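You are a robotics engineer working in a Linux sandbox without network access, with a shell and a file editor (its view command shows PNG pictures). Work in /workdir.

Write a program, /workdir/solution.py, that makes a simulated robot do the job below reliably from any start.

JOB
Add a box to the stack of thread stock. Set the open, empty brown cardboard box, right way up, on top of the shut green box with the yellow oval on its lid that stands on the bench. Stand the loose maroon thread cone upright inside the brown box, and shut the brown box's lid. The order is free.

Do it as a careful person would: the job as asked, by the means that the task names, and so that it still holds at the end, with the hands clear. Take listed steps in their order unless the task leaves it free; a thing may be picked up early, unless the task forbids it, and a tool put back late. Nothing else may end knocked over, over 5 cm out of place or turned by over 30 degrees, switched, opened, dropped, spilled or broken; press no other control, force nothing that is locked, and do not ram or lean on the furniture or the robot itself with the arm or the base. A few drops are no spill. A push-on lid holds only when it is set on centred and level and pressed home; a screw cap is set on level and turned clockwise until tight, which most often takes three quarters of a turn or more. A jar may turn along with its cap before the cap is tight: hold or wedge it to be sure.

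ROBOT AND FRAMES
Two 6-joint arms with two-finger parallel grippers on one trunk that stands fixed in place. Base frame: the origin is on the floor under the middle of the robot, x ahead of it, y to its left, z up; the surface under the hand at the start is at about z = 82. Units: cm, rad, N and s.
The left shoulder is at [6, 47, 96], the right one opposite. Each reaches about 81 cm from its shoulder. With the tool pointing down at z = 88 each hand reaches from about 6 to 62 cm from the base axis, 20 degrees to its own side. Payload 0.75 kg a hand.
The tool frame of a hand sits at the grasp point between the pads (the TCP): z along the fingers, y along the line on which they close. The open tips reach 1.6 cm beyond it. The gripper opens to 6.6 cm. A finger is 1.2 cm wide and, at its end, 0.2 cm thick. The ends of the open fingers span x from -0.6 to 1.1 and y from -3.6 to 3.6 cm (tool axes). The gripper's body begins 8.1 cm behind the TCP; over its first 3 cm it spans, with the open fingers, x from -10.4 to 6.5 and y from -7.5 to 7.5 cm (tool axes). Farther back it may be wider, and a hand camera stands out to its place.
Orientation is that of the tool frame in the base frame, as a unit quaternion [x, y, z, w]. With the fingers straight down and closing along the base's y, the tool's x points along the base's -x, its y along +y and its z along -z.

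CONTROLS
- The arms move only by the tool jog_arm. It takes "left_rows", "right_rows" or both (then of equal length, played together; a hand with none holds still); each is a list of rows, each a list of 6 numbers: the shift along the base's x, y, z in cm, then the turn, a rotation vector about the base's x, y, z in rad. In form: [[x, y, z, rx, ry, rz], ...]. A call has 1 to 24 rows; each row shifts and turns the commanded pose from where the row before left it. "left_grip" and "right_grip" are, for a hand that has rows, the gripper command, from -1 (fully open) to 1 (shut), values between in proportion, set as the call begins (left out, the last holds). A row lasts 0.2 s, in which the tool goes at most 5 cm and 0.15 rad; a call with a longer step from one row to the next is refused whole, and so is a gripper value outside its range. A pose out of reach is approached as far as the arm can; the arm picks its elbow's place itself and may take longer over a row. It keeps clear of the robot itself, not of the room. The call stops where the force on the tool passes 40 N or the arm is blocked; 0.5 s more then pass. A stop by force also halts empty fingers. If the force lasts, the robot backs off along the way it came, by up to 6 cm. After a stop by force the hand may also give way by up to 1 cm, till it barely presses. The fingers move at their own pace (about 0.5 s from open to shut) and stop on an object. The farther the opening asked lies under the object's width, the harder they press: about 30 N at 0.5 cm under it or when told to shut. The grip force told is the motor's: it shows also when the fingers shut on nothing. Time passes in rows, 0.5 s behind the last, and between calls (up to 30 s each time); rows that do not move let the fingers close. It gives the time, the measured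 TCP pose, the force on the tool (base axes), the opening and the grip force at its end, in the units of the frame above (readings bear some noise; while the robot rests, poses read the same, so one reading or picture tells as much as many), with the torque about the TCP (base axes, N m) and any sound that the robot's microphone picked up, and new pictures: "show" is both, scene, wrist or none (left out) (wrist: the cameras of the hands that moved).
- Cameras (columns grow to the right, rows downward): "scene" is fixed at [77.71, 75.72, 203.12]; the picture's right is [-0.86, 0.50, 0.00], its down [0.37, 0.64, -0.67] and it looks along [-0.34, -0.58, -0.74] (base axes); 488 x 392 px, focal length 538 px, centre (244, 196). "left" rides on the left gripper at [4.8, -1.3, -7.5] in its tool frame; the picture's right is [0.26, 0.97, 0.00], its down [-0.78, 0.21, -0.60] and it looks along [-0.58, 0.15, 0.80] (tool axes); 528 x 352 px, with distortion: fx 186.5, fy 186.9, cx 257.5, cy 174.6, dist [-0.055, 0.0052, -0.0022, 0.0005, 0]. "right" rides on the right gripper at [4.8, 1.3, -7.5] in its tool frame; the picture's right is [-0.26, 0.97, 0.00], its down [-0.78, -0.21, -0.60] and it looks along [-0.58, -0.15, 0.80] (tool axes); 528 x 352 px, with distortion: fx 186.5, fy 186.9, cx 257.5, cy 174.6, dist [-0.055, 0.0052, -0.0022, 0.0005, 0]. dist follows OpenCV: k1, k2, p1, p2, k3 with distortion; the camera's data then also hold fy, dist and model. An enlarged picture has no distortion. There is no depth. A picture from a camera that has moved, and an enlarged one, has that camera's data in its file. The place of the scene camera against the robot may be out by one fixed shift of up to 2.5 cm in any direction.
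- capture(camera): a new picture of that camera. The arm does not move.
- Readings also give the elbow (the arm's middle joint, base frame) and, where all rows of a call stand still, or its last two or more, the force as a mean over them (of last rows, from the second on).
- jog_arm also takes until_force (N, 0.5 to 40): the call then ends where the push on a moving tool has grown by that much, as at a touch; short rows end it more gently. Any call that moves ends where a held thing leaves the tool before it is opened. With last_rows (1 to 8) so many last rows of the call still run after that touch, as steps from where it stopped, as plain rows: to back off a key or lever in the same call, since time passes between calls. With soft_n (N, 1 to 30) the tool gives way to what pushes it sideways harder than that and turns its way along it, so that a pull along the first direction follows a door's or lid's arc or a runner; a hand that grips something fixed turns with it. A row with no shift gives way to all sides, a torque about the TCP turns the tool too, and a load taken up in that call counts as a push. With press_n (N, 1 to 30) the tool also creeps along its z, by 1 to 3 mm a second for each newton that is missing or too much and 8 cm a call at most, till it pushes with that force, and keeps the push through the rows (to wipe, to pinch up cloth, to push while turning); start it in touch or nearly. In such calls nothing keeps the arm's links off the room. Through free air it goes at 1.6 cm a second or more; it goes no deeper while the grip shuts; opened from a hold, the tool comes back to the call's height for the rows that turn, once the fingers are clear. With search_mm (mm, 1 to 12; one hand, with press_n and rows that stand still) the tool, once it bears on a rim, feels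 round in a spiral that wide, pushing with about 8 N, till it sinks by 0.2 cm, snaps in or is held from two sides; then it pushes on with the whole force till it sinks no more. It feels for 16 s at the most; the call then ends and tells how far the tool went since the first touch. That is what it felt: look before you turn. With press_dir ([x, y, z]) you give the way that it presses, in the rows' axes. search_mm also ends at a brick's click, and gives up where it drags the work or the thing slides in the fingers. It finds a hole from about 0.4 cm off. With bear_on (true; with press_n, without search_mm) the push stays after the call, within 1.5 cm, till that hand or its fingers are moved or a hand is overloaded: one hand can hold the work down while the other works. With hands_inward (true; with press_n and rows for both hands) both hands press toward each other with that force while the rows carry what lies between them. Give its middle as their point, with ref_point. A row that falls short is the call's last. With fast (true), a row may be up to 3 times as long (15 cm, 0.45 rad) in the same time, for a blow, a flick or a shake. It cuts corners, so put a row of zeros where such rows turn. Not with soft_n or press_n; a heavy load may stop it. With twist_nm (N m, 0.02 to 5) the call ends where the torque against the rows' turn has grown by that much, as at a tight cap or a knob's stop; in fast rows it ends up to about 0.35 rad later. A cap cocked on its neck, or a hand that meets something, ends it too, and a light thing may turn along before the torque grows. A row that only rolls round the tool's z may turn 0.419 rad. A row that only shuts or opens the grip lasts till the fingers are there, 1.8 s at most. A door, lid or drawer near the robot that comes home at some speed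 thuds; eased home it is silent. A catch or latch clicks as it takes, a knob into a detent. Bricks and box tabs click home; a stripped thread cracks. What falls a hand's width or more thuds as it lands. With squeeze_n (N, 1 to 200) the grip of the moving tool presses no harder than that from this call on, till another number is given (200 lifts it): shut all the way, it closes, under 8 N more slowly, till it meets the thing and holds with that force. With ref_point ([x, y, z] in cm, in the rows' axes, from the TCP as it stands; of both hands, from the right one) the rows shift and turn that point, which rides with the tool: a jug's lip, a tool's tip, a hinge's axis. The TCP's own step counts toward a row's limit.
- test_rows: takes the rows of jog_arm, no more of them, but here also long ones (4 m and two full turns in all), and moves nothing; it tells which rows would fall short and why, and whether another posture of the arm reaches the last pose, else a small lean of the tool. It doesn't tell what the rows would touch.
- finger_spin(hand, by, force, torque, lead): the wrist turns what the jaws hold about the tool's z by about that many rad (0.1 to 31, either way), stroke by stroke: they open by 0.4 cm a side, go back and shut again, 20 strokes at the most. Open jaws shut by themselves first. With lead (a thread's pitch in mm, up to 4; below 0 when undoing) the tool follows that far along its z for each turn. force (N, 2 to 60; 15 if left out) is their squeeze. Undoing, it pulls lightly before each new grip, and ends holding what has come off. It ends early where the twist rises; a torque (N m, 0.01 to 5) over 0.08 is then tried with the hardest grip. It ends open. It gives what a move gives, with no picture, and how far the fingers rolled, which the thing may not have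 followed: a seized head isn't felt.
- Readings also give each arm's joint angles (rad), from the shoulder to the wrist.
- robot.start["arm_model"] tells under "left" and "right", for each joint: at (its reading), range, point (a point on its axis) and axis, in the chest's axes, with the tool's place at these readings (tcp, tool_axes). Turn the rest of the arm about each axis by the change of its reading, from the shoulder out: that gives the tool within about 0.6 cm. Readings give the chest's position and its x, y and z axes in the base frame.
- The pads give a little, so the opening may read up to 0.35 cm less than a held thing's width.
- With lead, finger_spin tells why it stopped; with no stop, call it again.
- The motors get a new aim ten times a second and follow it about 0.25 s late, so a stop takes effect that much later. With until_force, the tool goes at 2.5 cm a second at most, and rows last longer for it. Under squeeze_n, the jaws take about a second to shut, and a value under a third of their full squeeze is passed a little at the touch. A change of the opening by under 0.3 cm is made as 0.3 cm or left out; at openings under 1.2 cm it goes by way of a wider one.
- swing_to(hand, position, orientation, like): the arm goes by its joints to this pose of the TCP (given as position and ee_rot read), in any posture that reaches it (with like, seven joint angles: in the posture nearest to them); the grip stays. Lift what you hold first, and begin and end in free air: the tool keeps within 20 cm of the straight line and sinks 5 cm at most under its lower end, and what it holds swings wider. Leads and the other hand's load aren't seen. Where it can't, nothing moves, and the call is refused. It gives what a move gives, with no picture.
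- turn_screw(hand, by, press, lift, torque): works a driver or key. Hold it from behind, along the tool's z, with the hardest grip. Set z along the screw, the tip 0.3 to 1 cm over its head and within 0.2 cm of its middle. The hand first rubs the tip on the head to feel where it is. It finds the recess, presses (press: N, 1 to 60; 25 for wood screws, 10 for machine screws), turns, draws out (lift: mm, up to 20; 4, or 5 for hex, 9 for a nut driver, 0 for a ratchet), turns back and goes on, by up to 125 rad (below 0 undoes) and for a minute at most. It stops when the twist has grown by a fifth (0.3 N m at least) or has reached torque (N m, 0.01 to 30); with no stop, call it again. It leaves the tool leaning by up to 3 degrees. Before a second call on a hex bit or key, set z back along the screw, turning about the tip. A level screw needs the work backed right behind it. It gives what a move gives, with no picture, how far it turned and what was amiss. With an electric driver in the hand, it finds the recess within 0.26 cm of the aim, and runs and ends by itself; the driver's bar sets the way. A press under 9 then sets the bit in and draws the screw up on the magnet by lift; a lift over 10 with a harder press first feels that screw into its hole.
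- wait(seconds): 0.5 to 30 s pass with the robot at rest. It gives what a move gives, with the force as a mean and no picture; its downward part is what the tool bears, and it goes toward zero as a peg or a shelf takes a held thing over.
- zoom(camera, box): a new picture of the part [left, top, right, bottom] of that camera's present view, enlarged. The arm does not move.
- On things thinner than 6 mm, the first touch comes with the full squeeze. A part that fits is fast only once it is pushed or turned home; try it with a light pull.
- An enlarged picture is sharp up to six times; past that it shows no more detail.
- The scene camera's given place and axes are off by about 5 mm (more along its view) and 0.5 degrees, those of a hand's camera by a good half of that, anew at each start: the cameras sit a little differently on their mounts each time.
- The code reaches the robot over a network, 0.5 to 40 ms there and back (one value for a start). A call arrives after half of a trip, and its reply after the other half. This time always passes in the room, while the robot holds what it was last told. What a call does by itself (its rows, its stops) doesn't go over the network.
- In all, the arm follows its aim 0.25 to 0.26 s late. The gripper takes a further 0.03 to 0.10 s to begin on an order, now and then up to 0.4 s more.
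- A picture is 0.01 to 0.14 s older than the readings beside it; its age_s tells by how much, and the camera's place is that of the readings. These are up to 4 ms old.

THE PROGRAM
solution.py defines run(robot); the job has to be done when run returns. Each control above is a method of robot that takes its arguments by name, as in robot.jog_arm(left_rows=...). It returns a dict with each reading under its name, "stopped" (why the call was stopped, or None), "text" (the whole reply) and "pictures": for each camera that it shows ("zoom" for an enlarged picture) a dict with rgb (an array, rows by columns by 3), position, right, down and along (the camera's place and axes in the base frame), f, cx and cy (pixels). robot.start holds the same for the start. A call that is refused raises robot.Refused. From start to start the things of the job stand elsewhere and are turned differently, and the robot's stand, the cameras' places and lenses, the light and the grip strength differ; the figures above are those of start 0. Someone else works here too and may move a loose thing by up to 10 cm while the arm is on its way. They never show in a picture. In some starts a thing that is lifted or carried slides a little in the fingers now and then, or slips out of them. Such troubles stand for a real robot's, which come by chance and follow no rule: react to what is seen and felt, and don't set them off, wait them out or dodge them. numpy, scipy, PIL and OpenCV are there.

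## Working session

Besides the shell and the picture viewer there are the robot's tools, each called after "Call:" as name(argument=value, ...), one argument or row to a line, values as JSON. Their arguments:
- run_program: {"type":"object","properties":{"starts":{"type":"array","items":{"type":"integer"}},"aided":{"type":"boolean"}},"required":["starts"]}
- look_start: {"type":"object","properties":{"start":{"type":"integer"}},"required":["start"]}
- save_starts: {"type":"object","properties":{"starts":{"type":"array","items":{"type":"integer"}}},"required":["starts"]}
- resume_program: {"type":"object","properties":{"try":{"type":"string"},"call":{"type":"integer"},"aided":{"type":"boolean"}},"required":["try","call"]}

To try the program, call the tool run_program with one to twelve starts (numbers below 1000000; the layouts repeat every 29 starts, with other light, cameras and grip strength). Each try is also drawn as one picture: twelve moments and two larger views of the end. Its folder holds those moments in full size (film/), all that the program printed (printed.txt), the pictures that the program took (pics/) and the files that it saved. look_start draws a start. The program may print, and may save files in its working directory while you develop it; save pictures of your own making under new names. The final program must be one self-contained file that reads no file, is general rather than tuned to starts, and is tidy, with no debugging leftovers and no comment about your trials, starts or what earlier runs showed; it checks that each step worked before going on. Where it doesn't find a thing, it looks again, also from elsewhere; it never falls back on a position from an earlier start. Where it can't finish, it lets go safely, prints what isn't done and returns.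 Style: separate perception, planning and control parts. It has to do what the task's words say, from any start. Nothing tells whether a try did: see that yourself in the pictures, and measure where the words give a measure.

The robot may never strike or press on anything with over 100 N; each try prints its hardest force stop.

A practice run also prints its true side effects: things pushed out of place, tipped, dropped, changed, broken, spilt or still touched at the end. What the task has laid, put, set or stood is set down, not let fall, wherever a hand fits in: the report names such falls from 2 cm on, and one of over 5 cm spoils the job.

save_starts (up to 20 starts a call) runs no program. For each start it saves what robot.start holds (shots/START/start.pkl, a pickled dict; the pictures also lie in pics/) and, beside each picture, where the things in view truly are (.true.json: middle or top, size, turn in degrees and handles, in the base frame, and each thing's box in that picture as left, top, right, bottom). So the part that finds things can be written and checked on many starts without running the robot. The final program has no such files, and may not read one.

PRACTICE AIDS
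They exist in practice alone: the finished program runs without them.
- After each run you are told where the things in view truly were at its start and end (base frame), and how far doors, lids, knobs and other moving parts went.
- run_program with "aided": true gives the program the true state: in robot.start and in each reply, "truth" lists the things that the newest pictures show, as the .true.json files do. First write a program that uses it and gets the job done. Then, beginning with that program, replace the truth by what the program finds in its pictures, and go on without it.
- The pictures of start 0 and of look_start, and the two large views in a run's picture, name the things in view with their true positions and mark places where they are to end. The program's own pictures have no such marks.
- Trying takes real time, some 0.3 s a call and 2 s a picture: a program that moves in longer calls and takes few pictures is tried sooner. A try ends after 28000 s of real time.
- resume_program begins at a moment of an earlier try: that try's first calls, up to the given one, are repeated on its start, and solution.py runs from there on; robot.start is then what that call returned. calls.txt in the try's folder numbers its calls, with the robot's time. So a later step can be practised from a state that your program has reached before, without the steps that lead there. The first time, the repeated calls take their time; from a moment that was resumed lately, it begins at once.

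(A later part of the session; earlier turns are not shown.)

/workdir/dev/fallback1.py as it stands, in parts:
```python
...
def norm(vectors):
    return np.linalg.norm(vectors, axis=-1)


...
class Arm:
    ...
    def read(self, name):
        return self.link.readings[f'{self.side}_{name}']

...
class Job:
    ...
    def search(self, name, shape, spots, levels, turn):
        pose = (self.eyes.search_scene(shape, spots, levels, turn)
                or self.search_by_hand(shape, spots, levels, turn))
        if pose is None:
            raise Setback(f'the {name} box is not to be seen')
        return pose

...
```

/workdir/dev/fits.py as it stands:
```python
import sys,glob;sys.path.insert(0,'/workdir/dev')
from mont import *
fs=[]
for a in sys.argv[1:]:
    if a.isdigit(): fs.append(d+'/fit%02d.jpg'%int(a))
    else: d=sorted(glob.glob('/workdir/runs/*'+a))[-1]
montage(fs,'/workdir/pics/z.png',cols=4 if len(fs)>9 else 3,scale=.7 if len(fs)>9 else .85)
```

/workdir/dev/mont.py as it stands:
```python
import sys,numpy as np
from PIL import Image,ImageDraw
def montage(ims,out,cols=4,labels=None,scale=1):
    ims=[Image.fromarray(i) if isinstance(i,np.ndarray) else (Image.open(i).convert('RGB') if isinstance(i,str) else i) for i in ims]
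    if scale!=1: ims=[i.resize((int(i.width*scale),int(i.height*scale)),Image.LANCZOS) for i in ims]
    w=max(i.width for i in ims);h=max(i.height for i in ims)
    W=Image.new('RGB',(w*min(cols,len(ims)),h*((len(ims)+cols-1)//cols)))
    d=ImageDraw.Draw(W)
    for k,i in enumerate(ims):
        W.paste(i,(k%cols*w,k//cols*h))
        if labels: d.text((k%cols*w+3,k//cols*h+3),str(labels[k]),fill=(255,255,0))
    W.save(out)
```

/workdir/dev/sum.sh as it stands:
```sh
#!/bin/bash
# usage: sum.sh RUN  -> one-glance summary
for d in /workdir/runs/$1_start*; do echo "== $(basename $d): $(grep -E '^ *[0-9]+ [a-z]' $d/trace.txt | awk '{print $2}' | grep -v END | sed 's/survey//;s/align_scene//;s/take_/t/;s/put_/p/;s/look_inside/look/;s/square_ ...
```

```bash
cd /workdir; dev/sum.sh 023 | grep -v thud; cat > dev/marg.py <<'E'
import sys,glob,re,numpy as np
for d in sorted(sum((glob.glob(f'/workdir/runs/{r}_start*') for r in sys.argv[1:]),[])):
    T=open(d+'/trace.txt').read().splitlines(); o=[]; ph=''
    for k,l in enumerate(T):
        m=re.match(r' *(\d+) ([a-zA-Z_]+) .*maxtilt (\d+)',l)
        if m:
            if int(m[3])>6: o.append(f'tilt{m[3]}@{ph}')
            ph=m[2]
        m=re.search(r'fit(\d+) ([BG]) (\w+) ([\d.]+)/(\d+)',l)
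        if m and 'sweep' not in l and (float(m[4])<.42 or 'REJ' in l): o.append(f'f{m[1]}{m[2]}{m[3][0]}{m[4]}/{m[5]}{"R" if "REJ" in l else ""}@{ph}')
        m=re.search(r'-> (\w+) err \[([^\]]*)\] y(-?\d+)',l)
        if m:
            e=np.array(m[2].split(),float)
            if np.linalg.norm(e)>2 or abs(int(m[3]))>4: o.append(f'E{re.search(r"fit(.\d)",T[k-1])[1]}{e.tolist()}y{m[3]}@{ph}')
        m=re.search(r'grip left -0.36.*?C/B\[([^\]]*)\] t(\d+)',l)
        if m:
            z=float(m[1].split()[2])
            if z>.45 or int(m[2])>6: o.append(f'rel z{z} t{m[2]}')
        m=re.search(r'grip right -0.27.*?B/G\[([^\]]*)\] y(-?\d+) t(\d+)',l)
        if m and ph=='put_box' and int(m[3])>4: o.append(f'boxrel t{m[3]}')
        m=re.search(r'check_cone tip \[([^\]]*)\] W([\d.]+)',l)
        if m and float(m[2])<3.66 and not any(x.startswith('W') for x in o): o.append('W'+m[2])
    F=0
    for l in open(d+'/jogs.txt'):
        f=np.linalg.norm(np.array(re.findall(r'\[([^\]]*)\]',l)[1].split(),float))
        if f>F: F,n=f,l.split()[0]
    if F>33: o.append('F%.0f@%s'%(F,n))
    print(d.split('/')[-1],' '.join(o))
E
python dev/marg.py 021 023; python - <<'E'
import json
L=open('/workdir/runs/022_start103/calls.txt').read().splitlines()
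print([l for l in L if 'jog' not in l][8:26]); print(L[95:130])
E
```

```text
== 023_start103:   tcone tbox pbox pcone look lid sq 
221 END B/G[-1.   0.6 -0. ] y-1 t0 C/B[ 1.7 -0.4 -0.1] t0 L-0 maxtilt 0 cpu 21
== 023_start40:   tcone tbox pbox tbox pbox pcone look lid sq 
226 END B/G[-0.8  0.3 -0. ] y7 t0 C/B[ 1.1 -1.5 -0.1] t0 L-0 maxtilt 0 cpu 25
== 023_start41:   tcone recover tcone tbox pbox pcone look lid sq 
 16 SETBACK the cone is no longer where it was
210 END B/G[-0.3  0.  -0. ] y-1 t0 C/B[ 1.3 -3.4 -0.1] t0 L-0 maxtilt 0 cpu 25
== 023_start42:   tcone tbox pbox tbox pbox pcone look lid sq 
248 END B/G[-0.7  0.2 -0. ] y2 t0 C/B[ 1.4 -2.  -0.1] t0 L-0 maxtilt 0 cpu 25
== 023_start43:   tcone tbox pbox pcone look lid sq 
206 END B/G[-0.1 -0.6 -0. ] y0 t0 C/B[ 1.3 -3.5 -0.1] t0 L-0 maxtilt 0 cpu 24
== 023_start44:   tcone tbox pbox pcone look lid sq 
199 END B/G[-0.2  0.5 -0. ] y0 t0 C/B[ 1.2 -2.2 -0.1] t0 L-0 maxtilt 0 cpu 27
== 023_start45:   tcone tbox pbox pcone look lid sq recover sq recover sq 
195 SETBACK the wall of the box is not in front of the hand
208 SETBACK the wall of the box is not in front of the hand
240 END B/G[-0.3  0.8 -0. ] y1 t0 C/B[ 1.3 -2.1 -0.1] t0 L-0 maxtilt 0 cpu 26
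== 023_start46:   tcone tbox pbox pcone look lid sq 
228 END B/G[-0.4 -0.4 -0. ] y-1 t0 C/B[ 1.7 -2.2 -0.1] t0 L-0 maxtilt 0 cpu 32
== 023_start47:   tcone tbox pbox pcone look lid sq sq sq sq 
251 END B/G[-1.   0.1 -0. ] y0 t0 C/B[ 1.2 -1.7 -0.1] t0 L-0 maxtilt 0 cpu 31
== 023_start48:   tcone tbox pbox pcone look lid sq 
213 END B/G[-0.8  0.8 -0. ] y1 t0 C/B[ 1.8 -1.7 -0.1] t0 L-0 maxtilt 0 cpu 26
== 023_start49:   tcone tbox pbox pcone look lid sq 
195 END B/G[-0.8  0.6 -0. ] y-1 t0 C/B[ 1.8 -2.2 -0.1] t0 L-0 maxtilt 0 cpu 20
== 023_start50:   tcone tbox pbox tbox pbox pcone look lid sq 
252 END B/G[ 0.7  0.3 -0. ] y-2 t0 C/B[ 0.8 -3.2 -0.1] t0 L-0 maxtilt 0 cpu 34
021_start11 E39[-0.4, -2.2, 0.9]y0@square_up
021_start15 
021_start17 tilt8@put_box
021_start18 
021_start20 f24Bw0.41/80@put_cone F33@120
021_start21 f29Bw0.34/107R@put_cone f30Bw0.34/80@put_cone f31Bw0.41/98@put_cone f32Bw0.36/84@put_cone f33Bw0.34/116R@look_inside E42[1.3, 2.5, -0.1]y-0@square_up
021_start26 tilt7@put_box W3.56 F36@147
021_start7 f23Bw0.41/101@put_cone W3.63 E35[-1.1, 1.5, 0.3]y18@square_up
023_start103 boxrel t8 tilt10@put_box F38@61
023_start40 E38[-1.1, -0.3, 1.1]y14@square_up
023_start41 f27Bw0.41/109@put_cone f28Bw0.38/93@put_cone f29Bw0.34/81R@put_cone F33@131
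023_start42 boxrel t5
023_start43 E36[-1.8, -1.2, -0.2]y-0@square_up
023_start44 f26Bw0.41/137@put_cone f27Bw0.36/99@put_cone f28Bw0.37/94@put_cone f29Bw0.41/141@look_inside
023_start45 tilt9@put_box F36@57
023_start46 f31Bw0.38/100@put_cone f33Bw0.35/81@put_cone
023_start47 
023_start48 f29Bw0.38/90@put_cone
023_start49 
023_start50 tilt7@put_box f30Bw0.40/112@put_cone f32Bw0.39/83@put_cone E41[1.1, 2.2, -0.4]y-1@square_up
['21 24.5 s capture', '24 26.5 s capture', '31 35.6 s zoom', '32 35.7 s zoom', '35 40.9 s capture', '38 43.7 s capture', '53 62.6 s zoom', '54 62.7 s zoom', '58 68.8 s capture', '61 71.7 s capture', '63 74.8 s capture', '67 78.0 s capture', '86 104.8 s zoom', '108 121.0 s zoom', '116 131.6 s zoom', '117 131.7 s zoom', '121 141.5 s capture', '124 146.1 s capture']
['96 112.6 s jog_arm', '97 113.3 s jog_arm', '98 114.0 s jog_arm', '99 114.8 s jog_arm', '100 115.5 s jog_arm', '101 116.2 s jog_arm', '102 117.0 s jog_arm', '103 117.7 s jog_arm', '104 118.4 s jog_arm', '105 119.2 s jog_arm', '106 120.1 s jog_arm', '107 121.0 s jog_arm', '108 121.0 s zoom', '109 122.2 s jog_arm', '110 123.1 s jog_arm', '111 124.0 s jog_arm', '112 125.0 s jog_arm', '113 126.5 s jog_arm', '114 127.2 s jog_arm', '115 131.6 s jog_arm', '116 131.6 s zoom', '117 131.7 s zoom', '118 137.8 s jog_arm', '119 140.7 s jog_arm', '120 141.4 s jog_arm', '121 141.5 s capture', '122 145.3 s jog_arm', '123 146.0 s jog_arm', '124 146.1 s capture', '125 147.9 s jog_arm', '126 148.6 s jog_arm', '127 149.5 s jog_arm', '128 150.5 s jog_arm', '129 151.4 s jog_arm', '130 152.3 s jog_arm']
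```

View /workdir/runs/022_start103/film.png

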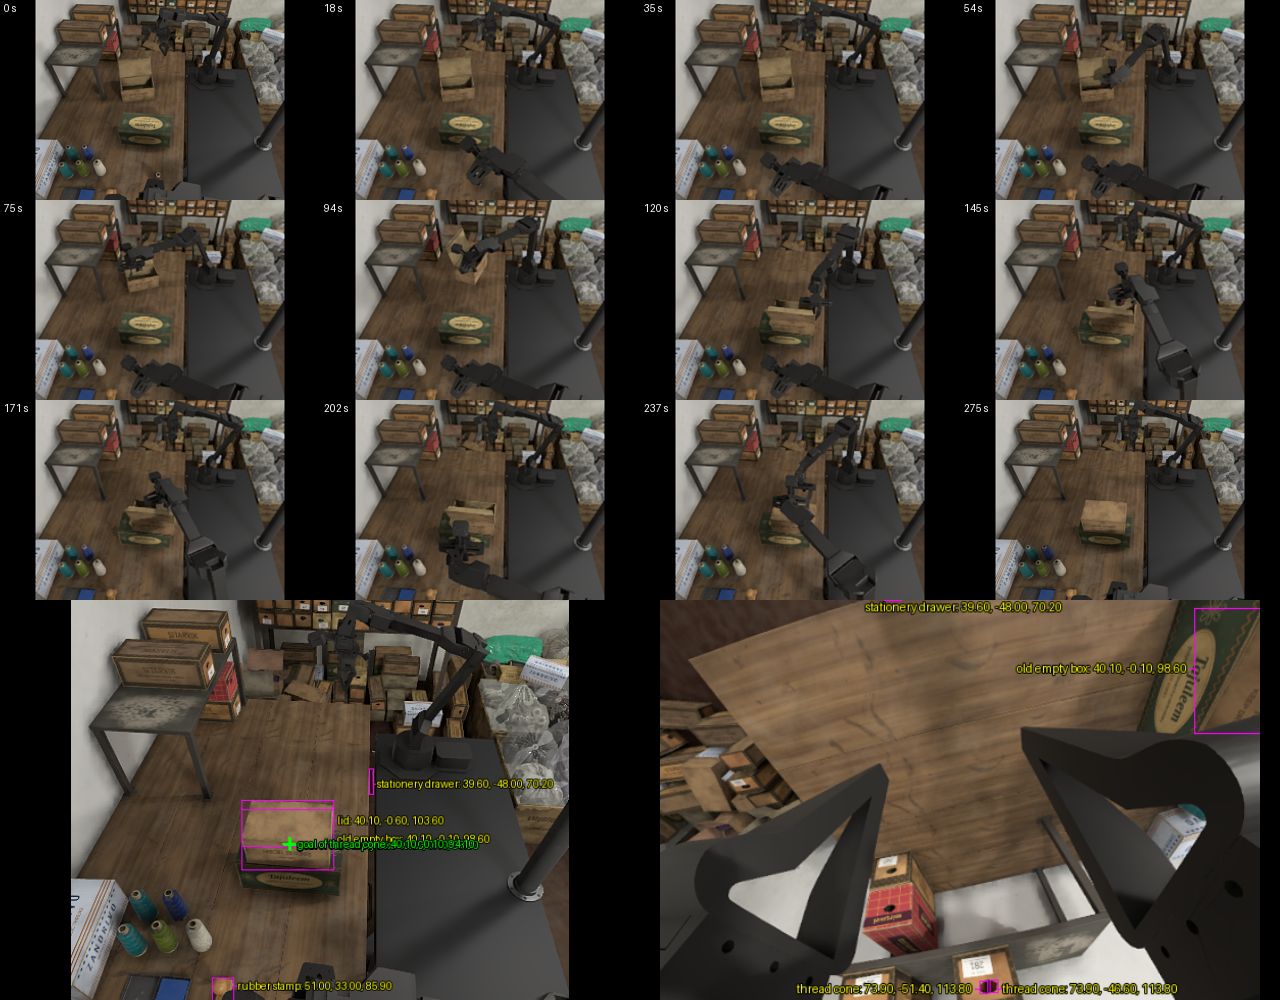

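```bash
cd /workdir/runs; awk '$1>=44 && $1<=84' 023_start103/jogs.txt | cut -c1-105 | awk 'NR%2==1 || /\[ *-?3[0-9]/'; awk '/take_box/{f=1} /put_cone/{f=0} f' 023_start103/trace.txt | cut -c1-135; awk '/square_up/{f=1} f' 023_start47/trace.txt | grep -v "G scene" | cut -c1-110
```

```text
44 52s right 2 [ 41.8 -35.1  92.7] [2.1 3.1 5.4] 4.2  B/G[ 31.2  10.1 -11.8] y-166 t0 C/B[61.4 -2.1  4.1]
45 53s right 2 [ 42.  -35.1  90.7] [2.7 4.2 5.2] 4.2  B/G[ 31.3  10.1 -11.8] y-166 t0 C/B[61.5 -2.1  4.1]
46 54s right 1 [ 41.9 -35.2  90.2] [2.  3.6 6.1] 4.2  B/G[ 31.3  10.1 -11.8] y-165 t0 C/B[61.5 -3.2  4.1]
47 54s right 1 [ 41.9 -35.1  89.7] [2.4 1.9 7.4] 4.2  B/G[ 31.5  10.2 -11.8] y-165 t0 C/B[61.7 -3.2  4.1]
48 55s right 1 [ 41.8 -35.2  89.6] [-4.2 -3.7  5.4] 0.19  B/G[ 32.   10.1 -11.8] y-167 t0 C/B[62.2 -1.2  
49 56s right 2 [ 41.5 -35.4  90.3] [ -0.5  -1.7 -10.2] 0.19  B/G[ 32.2   9.7 -11.4] y-167 t2 C/B[62.3 -1.
50 57s right 1 [ 41.9 -35.   92. ] [ -1.2  -2.1 -10.7] 0.19  B/G[31.8 10.1 -9.4] y-167 t1 C/B[62.  -1.2  
51 59s right 9 [ 39.4 -35.7 105.5] [-0.1 -1.4 -9.1] 0.19  B/G[32.   7.9  3.7] y-166 t2 C/B[ 61.7  -4.4 -1
52 64s right 19 [ 42.  -22.8 105.7] [10.2 14.7  0.1] 0.19  B/G[14.4  3.5  3.5] y-112 t2 C/B[ 22.  -37.8 -
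54 72s right 19 [ 46.5   2.8 106. ] [-21.8 -17.3  -8.6] 0.19  B/G[ 0.7 -2.4  5.4] y2 t5 C/B[-29.6   0.7 -
57 75s right 4 [ 45.    1.7 105.8] [-13.6 -12.4  -9.9] 0.19  B/G[ 2.2 -4.2  6.1] y4 t9 C/B[-30.9   3.7 -1
58 76s right 1 [ 44.8   1.9 105.4] [20.5 18.7  8.8] 0.19  B/G[ 2.1 -4.5  5.7] y3 t10 C/B[-30.9   3.4 -13.
59 76s right 1 [ 44.7   1.9 105.4] [ 9.3  9.5 -1.9] 0.19  B/G[ 2.1 -4.5  5.8] y3 t10 C/B[-30.9   3.4 -13.
60 77s right 1 [ 44.6   1.8 106.4] [25.8 24.1  8.7] 0.19  B/G[ 2.1 -4.6  6.6] y3 t9 C/B[-30.9   3.5 -14.5
61 78s right 1 [ 44.7   1.8 105.8] [27.2 25.6  8.5] 0.19  B/G[ 2.  -4.5  6.1] y3 t9 C/B[-30.8   3.4 -14. 
62 78s right 1 [ 44.6   1.9 105.3] [26.1 24.7  8.9] 0.19  B/G[ 2.1 -4.5  5.5] y3 t9 C/B[-30.9   3.4 -13.4
63 79s right 1 [ 44.7   1.8 105.1] [23.7 22.6  8. ] 0.19  B/G[ 2.1 -4.5  5.3] y3 t9 C/B[-30.9   3.4 -13.2
64 80s right 1 [ 44.8   1.8 104.8] [23.  20.9  7.1] 0.19  B/G[ 2.  -4.4  5. ] y3 t9 C/B[-30.8   3.3 -12.9
65 81s right 1 [ 44.9   1.9 104.6] [19.9 18.6  7.6] 0.19  B/G[ 2.  -4.3  4.7] y3 t9 C/B[-30.8   3.2 -12.6
66 82s right 1 [ 44.9   1.9 104.3] [18.8 18.1  7.3] 0.19  B/G[ 1.9 -4.2  4.4] y3 t9 C/B[-30.7   3.1 -12.3
67 82s right 1 [ 45.    1.9 104. ] [ 2.2  2.8 -0.8] 0.19  B/G[ 1.8 -4.2  4.2] y3 t9 C/B[-30.6   3.1 -12.1
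68 83s right 1 [ 45.    1.9 103.9] [-2.3 -3.1 -2.5] 0.19  B/G[ 1.9 -4.1  4.1] y3 t9 C/B[-30.7   3.  -12. 
69 84s right 1 [ 45.1   1.9 103.7] [11.8  9.1  6.6] 0.19  B/G[ 1.9 -4.   3.8] y3 t9 C/B[-30.7   2.9 -11.7
70 85s right 1 [ 45.1   1.9 103.2] [12.8 11.   6.7] 0.19  B/G[ 1.9 -4.   3.3] y3 t9 C/B[-30.7   2.9 -11.2
71 85s right 1 [ 45.    2.  102.8] [12.3 10.   6.2] 0.19  B/G[ 1.8 -4.1  2.9] y3 t9 C/B[-30.6   3.  -10.8
72 86s right 1 [ 44.9   2.  102.6] [-9.9 -9.9 -2.8] 0.19  B/G[ 1.9 -4.2  2.8] y3 t9 C/B[-30.7   3.1 -10.7
73 87s right 1 [ 45.1   2.1 102.4] [5.3 5.6 6.5] 0.19  B/G[ 1.8 -4.   2.6] y3 t9 C/B[-30.6   2.9 -10.5] t
74 88s right 1 [ 45.1   2.  101.7] [6.2 6.8 6.5] 0.19  B/G[ 1.8 -4.   1.8] y3 t9 C/B[-30.6   2.9  -9.7] t
75 88s right 1 [ 45.1   2.1 101.6] [4.3 3.  7.6] 0.19  B/G[ 1.7 -4.   1.8] y3 t9 C/B[-30.5   2.9  -9.7] t
76 89s right 1 [ 45.2   2.1 101.2] [3.8 3.6 6.6] 0.19  B/G[ 1.6 -3.9  1.4] y2 t9 C/B[-30.4   2.3  -9.3] t
77 90s right 1 [ 45.1   2.1 100.8] [3.4 3.3 7.9] 0.19  B/G[ 1.7 -4.   1.1] y2 t9 C/B[-30.5   2.4  -9. ] t
78 91s right 1 [ 45.1   2.1 100.4] [-9.6 -8.7  0.3] 0.19  B/G[ 1.7 -4.1  0.9] y2 t9 C/B[-30.5   2.5  -8.8
79 91s right 1 [ 45.1   2.1 100.4] [10.7  8.6 13.8] 0.19  B/G[ 1.7 -4.   0.9] y3 t8 C/B[-30.5   2.9  -8.8
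80 92s right 1 [ 45.1   2.2 100.3] [15.  10.3 17. ] 0.2  B/G[ 1.6 -4.   0.8] y3 t8 C/B[-30.4   2.9  -8.7]
81 93s right 1 [ 45.1   2.2 100.3] [-13.4 -12.7  -1. ] 0.2  B/G[ 1.6 -4.   0.8] y3 t8 C/B[-30.4   2.9  -8
82 94s right 1 [45.1  2.  99.8] [-11.2  -9.5  -2. ] 4.2  B/G[ 2.  -3.8 -0. ] y5 t0 C/B[-30.7   3.8  -7.9]
84 95s right 1 [45.1  1.9 99.7] [-15.1 -13.8  -0.4] 0.2  B/G[ 1.7 -4.  -0. ] y4 t0 C/B[-30.4   3.4  -7.9]
 34 take_box B/G[ 31.2  10.1 -11.8] y-166 t0 C/B[61.2 -2.2  4.4] t2 L110 maxtilt 0
 35   grip right -1.00 -> 6.6 | B/G[ 31.2  10.1 -11.8] y-166 t0 C/B[61.2 -2.2  4.4] t2 L110 => B/G[ 31.2  10.1 -11.8] y-166 t0 C/B[61.3
 37   fit14 B wrist 0.64/119 s3 t5.0 d[ 1.2 -1.4  1.4] err[ 1.6 -0.5  1.4] y0 t*0 
 37       -> right err [0.5 0.2 0.3] y0 skew [ 2.6  4.3 -0. ]
 39   fit15 B wrist 0.51/72 s1 t1.0 d[0.5 0.5 0.2] err[1.  0.7 0.5] y2 t*0 
 39       -> right err [0.8 0.5 0.4] y0 skew [ 3.   5.2 -1.6]
 40   grip right -0.27 -> 4.2 | B/G[ 31.2  10.1 -11.8] y-166 t0 C/B[61.3 -2.1  4.2] t1 L110 => B/G[ 31.2  10.1 -11.8] y-166 t0 C/B[61.4
 48   grip right 1.00 -> 0.19 | B/G[ 31.5  10.2 -11.8] y-165 t0 C/B[61.7 -3.2  4.1] t1 L110 => B/G[ 32.   10.1 -11.8] y-167 t0 C/B[62.2
 48 put_box B/G[ 32.   10.1 -11.8] y-167 t0 C/B[62.2 -1.2  4.1] t1 L110 maxtilt 0
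 56   fit16 B scene 0.55/133 s6 t7.8 d[ 1.4  1.6 -1.1] err[ 0.3  2.6 -1.8] y-3 t*4 
 56   fit17 G scene 0.69/140 s0 t0.1 d[-0. -0. -0.] err[ 0.8  0.6 -0. ] y-0 t*0 
 80   set_down True at -1.5 stretch 56.2 lean 44
 82   grip right -0.27 -> 4.2 | B/G[ 1.6 -4.   0.8] y3 t8 C/B[-30.4   2.9  -8.7] t1 L110 => B/G[ 2.  -3.8 -0. ] y5 t0 C/B[-30.7   3.8  
 83   fit18 B scene 0.60/115 s8 t0.3 d[ 0.8 -2.2  0. ] err[0.9 0.6 0.1] y-2 t*0 
 83   fit19 G scene 0.71/149 s0 t0.1 d[ 0.   0.1 -0. ] err[ 0.8  0.7 -0. ] y-0 t*0 
 84   grip right 1.00 -> 0.2 | B/G[ 2.  -3.8 -0. ] y5 t0 C/B[-30.7   3.8  -7.9] t1 L110 => B/G[ 1.7 -4.  -0. ] y4 t0 C/B[-30.4   3.4  -
 93   set_down True at 0.0 stretch 56.0 lean 44
 95   grip right -0.27 -> 4.18 | B/G[-0.6 -4.9  0.1] y-1 t0 C/B[-28.3   1.7  -8. ] t1 L110 => B/G[-0.6 -4.9 -0. ] y-1 t0 C/B[-28.3   1.
 96   fit20 B scene 0.67/157 s0 t0.2 d[-0.1  0.5  0. ] err[1.  0.6 0.1] y0 t*0 
 96   fit21 G scene 0.69/137 s0 t0.1 d[ 0.   0.1 -0. ] err[ 0.8  0.8 -0. ] y-0 t*0 
104   check_cone tip [0.  0.  4.7] W3.79 lean 16
105   fit22 G scene 0.70/150 s0 t0.2 d[ 0.  -0.1 -0. ] err[ 0.8  0.7 -0. ] y-0 t*0 
106   fit23 B scene 0.67/177 s0 t0.1 d[-0. -0. -0.] err[0.9 0.6 0. ] y0 t*0 
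106   refresh lid 110 off [-0.4 -4.8 11.8] yaw -0
187 square_up B/G[-1.2 -2.3 -0. ] y-1 t0 C/B[ 1.3 -1.6 -0.1] t0 L-0 maxtilt 0
188   grip left -1.00 -> 6.61
190   fit34 B wrist 0.68/71 s6 t3.2 d[-0.3 -2.7  1.1] err[-0.5 -1.4  1.1] y-0 t*0 
190       -> left err [-0.7 -1.   0.2] y1 skew [-0.2  5.4  2.3]
205   fit36 B scene 0.60/133 s4 t0.1 d[0.8 2.2 0. ] err[0.1 1.2 0.1] y0 t*0 
205   refresh lid 0 off [-1.5  0.1 11.8] yaw 0
205 square_up B/G[-1.2  0.1 -0. ] y0 t0 C/B[ 1.3 -1.7 -0.1] t0 L-0 maxtilt 0
206   grip left -1.00 -> 6.61
209   fit37 B wrist 0.53/65 s3 t5.1 d[-0.5 -0.2 -0.1] err[ 0.   1.1 -0. ] y1 t*0 
209       -> left err [ 0.2  1.2 -0.3] y0 skew [0.8 0.4 1.6]
221   fit39 B scene 0.58/133 s1 t0.1 d[-0.1  1.3  0. ] err[0.1 1.2 0.1] y-0 t*0 
221   refresh lid 0 off [-1.3  0.1 11.8] yaw -0
221 square_up B/G[-1.   0.1 -0. ] y0 t0 C/B[ 1.2 -1.7 -0.1] t0 L-0 maxtilt 0
222   grip left -1.00 -> 6.61
225   fit40 B wrist 0.52/63 s1 t0.5 d[ 0.5  0.6 -0.2] err[ 0.6  1.7 -0.2] y0 t*0 
225       -> left err [ 0.7  1.7 -0.2] y-0 skew [ 0.7 -0.1  1.5]
236   fit42 B scene 0.57/133 s1 t0.1 d[-0.5  0.7  0. ] err[0.1 1.2 0.1] y-0 t*0 
236   refresh lid 0 off [-1.3  0.1 11.8] yaw -0
236 square_up B/G[-1.   0.1 -0. ] y0 t0 C/B[ 1.2 -1.7 -0.1] t0 L-0 maxtilt 0
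237   grip left -1.00 -> 6.61
240   fit43 B wrist 0.52/63 s1 t0.4 d[ 0.5  0.5 -0.1] err[ 0.7  1.7 -0.1] y-0 t*0 
240       -> left err [ 0.7  1.7 -0.1] y-0 skew [ 0.6 -0.5  1.5]
251   fit45 B scene 0.57/133 s1 t0.1 d[-0.6  0.8  0. ] err[0.1 1.2 0.1] y-0 t*0 
251   refresh lid 0 off [-1.3  0.1 11.8] yaw -0
251 END B/G[-1.   0.1 -0. ] y0 t0 C/B[ 1.2 -1.7 -0.1] t0 L-0 maxtilt 0 cpu 31
```

```bash
cd /workdir; python dev/fits.py 021_start21 29 31 023_start41 29 021_start7 35 023_start40 38 021_start21 42
```

```text
(no output)
```

View /workdir/pics/z.png

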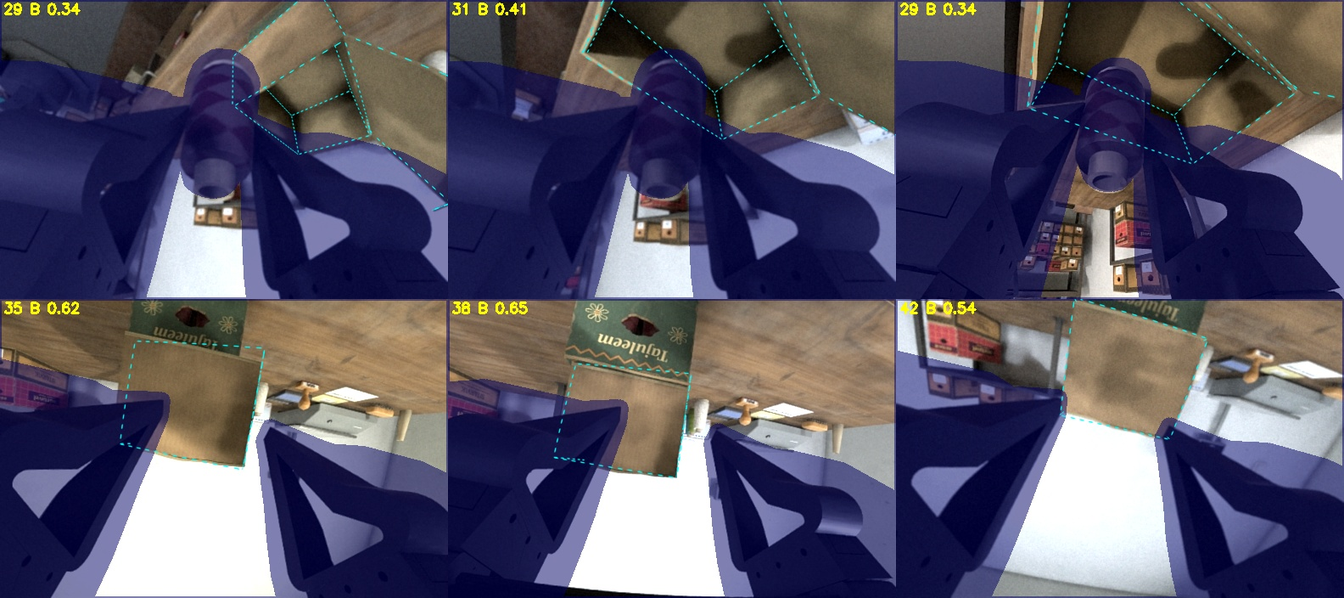

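```bash
cd /workdir; cat > dev/t23.py <<'E'
import sys,glob,re,numpy as np
for d in sorted(sum((glob.glob(f'/workdir/runs/{r}_start*') for r in sys.argv[1:]),[])):
    T=open(d+'/trace.txt').read().splitlines(); Jg={int(l.split()[0]):l for l in open(d+'/jogs.txt')}
    ph=''; first=False; rels=[]; o=''
    for l in T:
        m=re.search(r'loading \(\(([^)]*)\)',l)
        if m: place=np.array(eval(m[1]))
        m=re.match(r' *(\d+) ([a-zA-Z_]+) .*maxtilt',l)
        if m: ph=m[2]; first=True
        def st(s):
            m=re.search(r'B/G\[([^\]]*)\] y(-?\d+) t(\d+)',s); p=np.array(m[1].split(),float)
            return '%5.1f %5.1f y%-3s t%-2s'%(*(p[:2]-place),m[2],m[3])
        m=re.match(r' *(\d+) +fit\d+ B scene (\S+) s(\d+) t(\S+)',l)
        if m and ph=='put_box' and first:
            first=False; n=int(m[1]); k=max(i for i in Jg if i<n); o+='before '+st(Jg[k])+' fit %s s%s t%s'%(m[2],m[3],m[4])
        if ph=='put_box' and not first and 'grip right -0.27' in l: o+=' | '+st(Jg[int(l.split()[0])-1])
    print(d.split('/')[-1].ljust(13),o)
E
python dev/t23.py 020 021 023
```

```text
020_start15   before   0.8  -2.0 y1   t2  fit 0.70/173 s6 t1.3 |   0.1   0.0 y0   t0 
020_start23   before  30.5   7.8 y-110 t0  fit 0.57/224 s0 t0.1before   0.7   0.6 y4   t3  fit 0.60/135 s5 t3.6 |   0.3  -0.1 y-4  t4 
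020_start6    before  24.1   1.3 y-70 t0  fit 0.60/161 s2 t0.1before  -0.3   0.1 y0   t2  fit 0.62/117 s1 t2.8 |  -0.1   0.1 y2   t2 
020_start7    before  -0.6   1.7 y0   t1  fit 0.56/132 s3 t1.0 |   0.5   0.2 y1   t0 
020_start8    before  -0.1  -1.4 y-1  t3  fit 0.66/153 s3 t3.6 |   0.0  -0.1 y1   t1 
020_start9    before   0.2  -0.7 y1   t4  fit 0.56/92 s3 t4.8 |   0.9  -0.2 y-1  t1  |  -0.4  -0.2 y0   t0 
021_start11   before  23.9   3.2 y-71 t0  fit 0.65/147 s5 t0.9before   0.1   0.6 y-2  t3  fit 0.63/145 s1 t3.4 |  -0.1   0.1 y0   t2 
021_start15   before   0.4  -0.5 y1   t3  fit 0.71/181 s1 t2.9 |  -0.1   0.2 y0   t2 
021_start17   before  28.7   2.4 y-109 t0  fit 0.66/234 s0 t0.1before  -0.8   0.1 y2   t8  fit 0.71/157 s5 t8.8 |   0.7   0.0 y1   t1 
021_start18   before  -0.3   0.3 y0   t3  fit 0.64/175 s0 t0.2 |   0.3  -0.1 y0   t3 
021_start20   before  -0.6   0.7 y1   t2  fit 0.63/118 s1 t2.1 |  -0.2  -0.1 y0   t1 
021_start21   before  27.8   7.4 y-90 t0  fit 0.68/239 s1 t0.4before  -0.6   0.7 y-1  t4  fit 0.65/150 s4 t2.6 |   0.5  -0.2 y1   t1 
021_start26   before  -1.2  -0.1 y0   t1  fit 0.54/174 s2 t5.3 |  -1.1  -0.2 y-1  t4  |  -0.2  -0.1 y0   t2 
021_start7    before  -0.7   0.7 y0   t1  fit 0.55/134 s2 t0.8 |   0.2   0.1 y0   t3 
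023_start103  before   1.0   1.9 y3   t4  fit 0.55/133 s6 t7.8 |   1.6   0.5 y3   t8  |  -0.6  -0.4 y-1  t0 
023_start40   before  22.5   3.1 y-69 t0  fit 0.62/233 s2 t0.1before  -1.1   0.4 y-1  t2  fit 0.61/118 s2 t1.3 |   0.1  -0.2 y0   t1 
023_start41   before  -0.1  -0.3 y1   t2  fit 0.69/164 s1 t1.2 |   0.3   0.1 y1   t1 
023_start42   before  23.1   3.3 y-68 t0  fit 0.62/187 s5 t1.0before  -0.9   0.6 y-1  t4  fit 0.69/161 s2 t1.5 |  -0.1   0.0 y1   t1 
023_start43   before   0.4  -0.4 y1   t5  fit 0.62/128 s3 t4.8 |   1.1  -0.4 y0   t0  |   0.0   0.3 y1   t1 
023_start44   before  -0.7  -0.3 y2   t3  fit 0.66/182 s2 t2.7 |   0.1  -0.2 y0   t0 
023_start45   before   0.7  -0.2 y3   t8  fit 0.62/136 s4 t7.7 |   0.9  -0.3 y0   t1  |   0.3   0.2 y1   t1 
023_start46   before  -0.4   0.2 y4   t4  fit 0.53/119 s5 t6.2 |   1.1   0.1 y1   t1  |  -0.2   0.0 y0   t0 
023_start47   before  -0.9  -0.1 y0   t2  fit 0.60/163 s1 t3.4 |  -0.6   0.0 y0   t3 
023_start48   before   0.3  -1.6 y1   t4  fit 0.67/123 s5 t4.9 |   1.0  -0.7 y1   t0  |  -0.4   0.6 y1   t0 
023_start49   before   0.1   1.1 y3   t3  fit 0.64/146 s1 t3.0 |  -0.3   0.5 y1   t1 
023_start50   before  24.2   6.2 y-13 t0  fit 0.59/116 s3 t0.2before  -1.3  -0.1 y1   t5  fit 0.55/106 s2 t4.3 |   0.0   0.4 y0   t3  |   0.7   0.0 y0   t2 
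```

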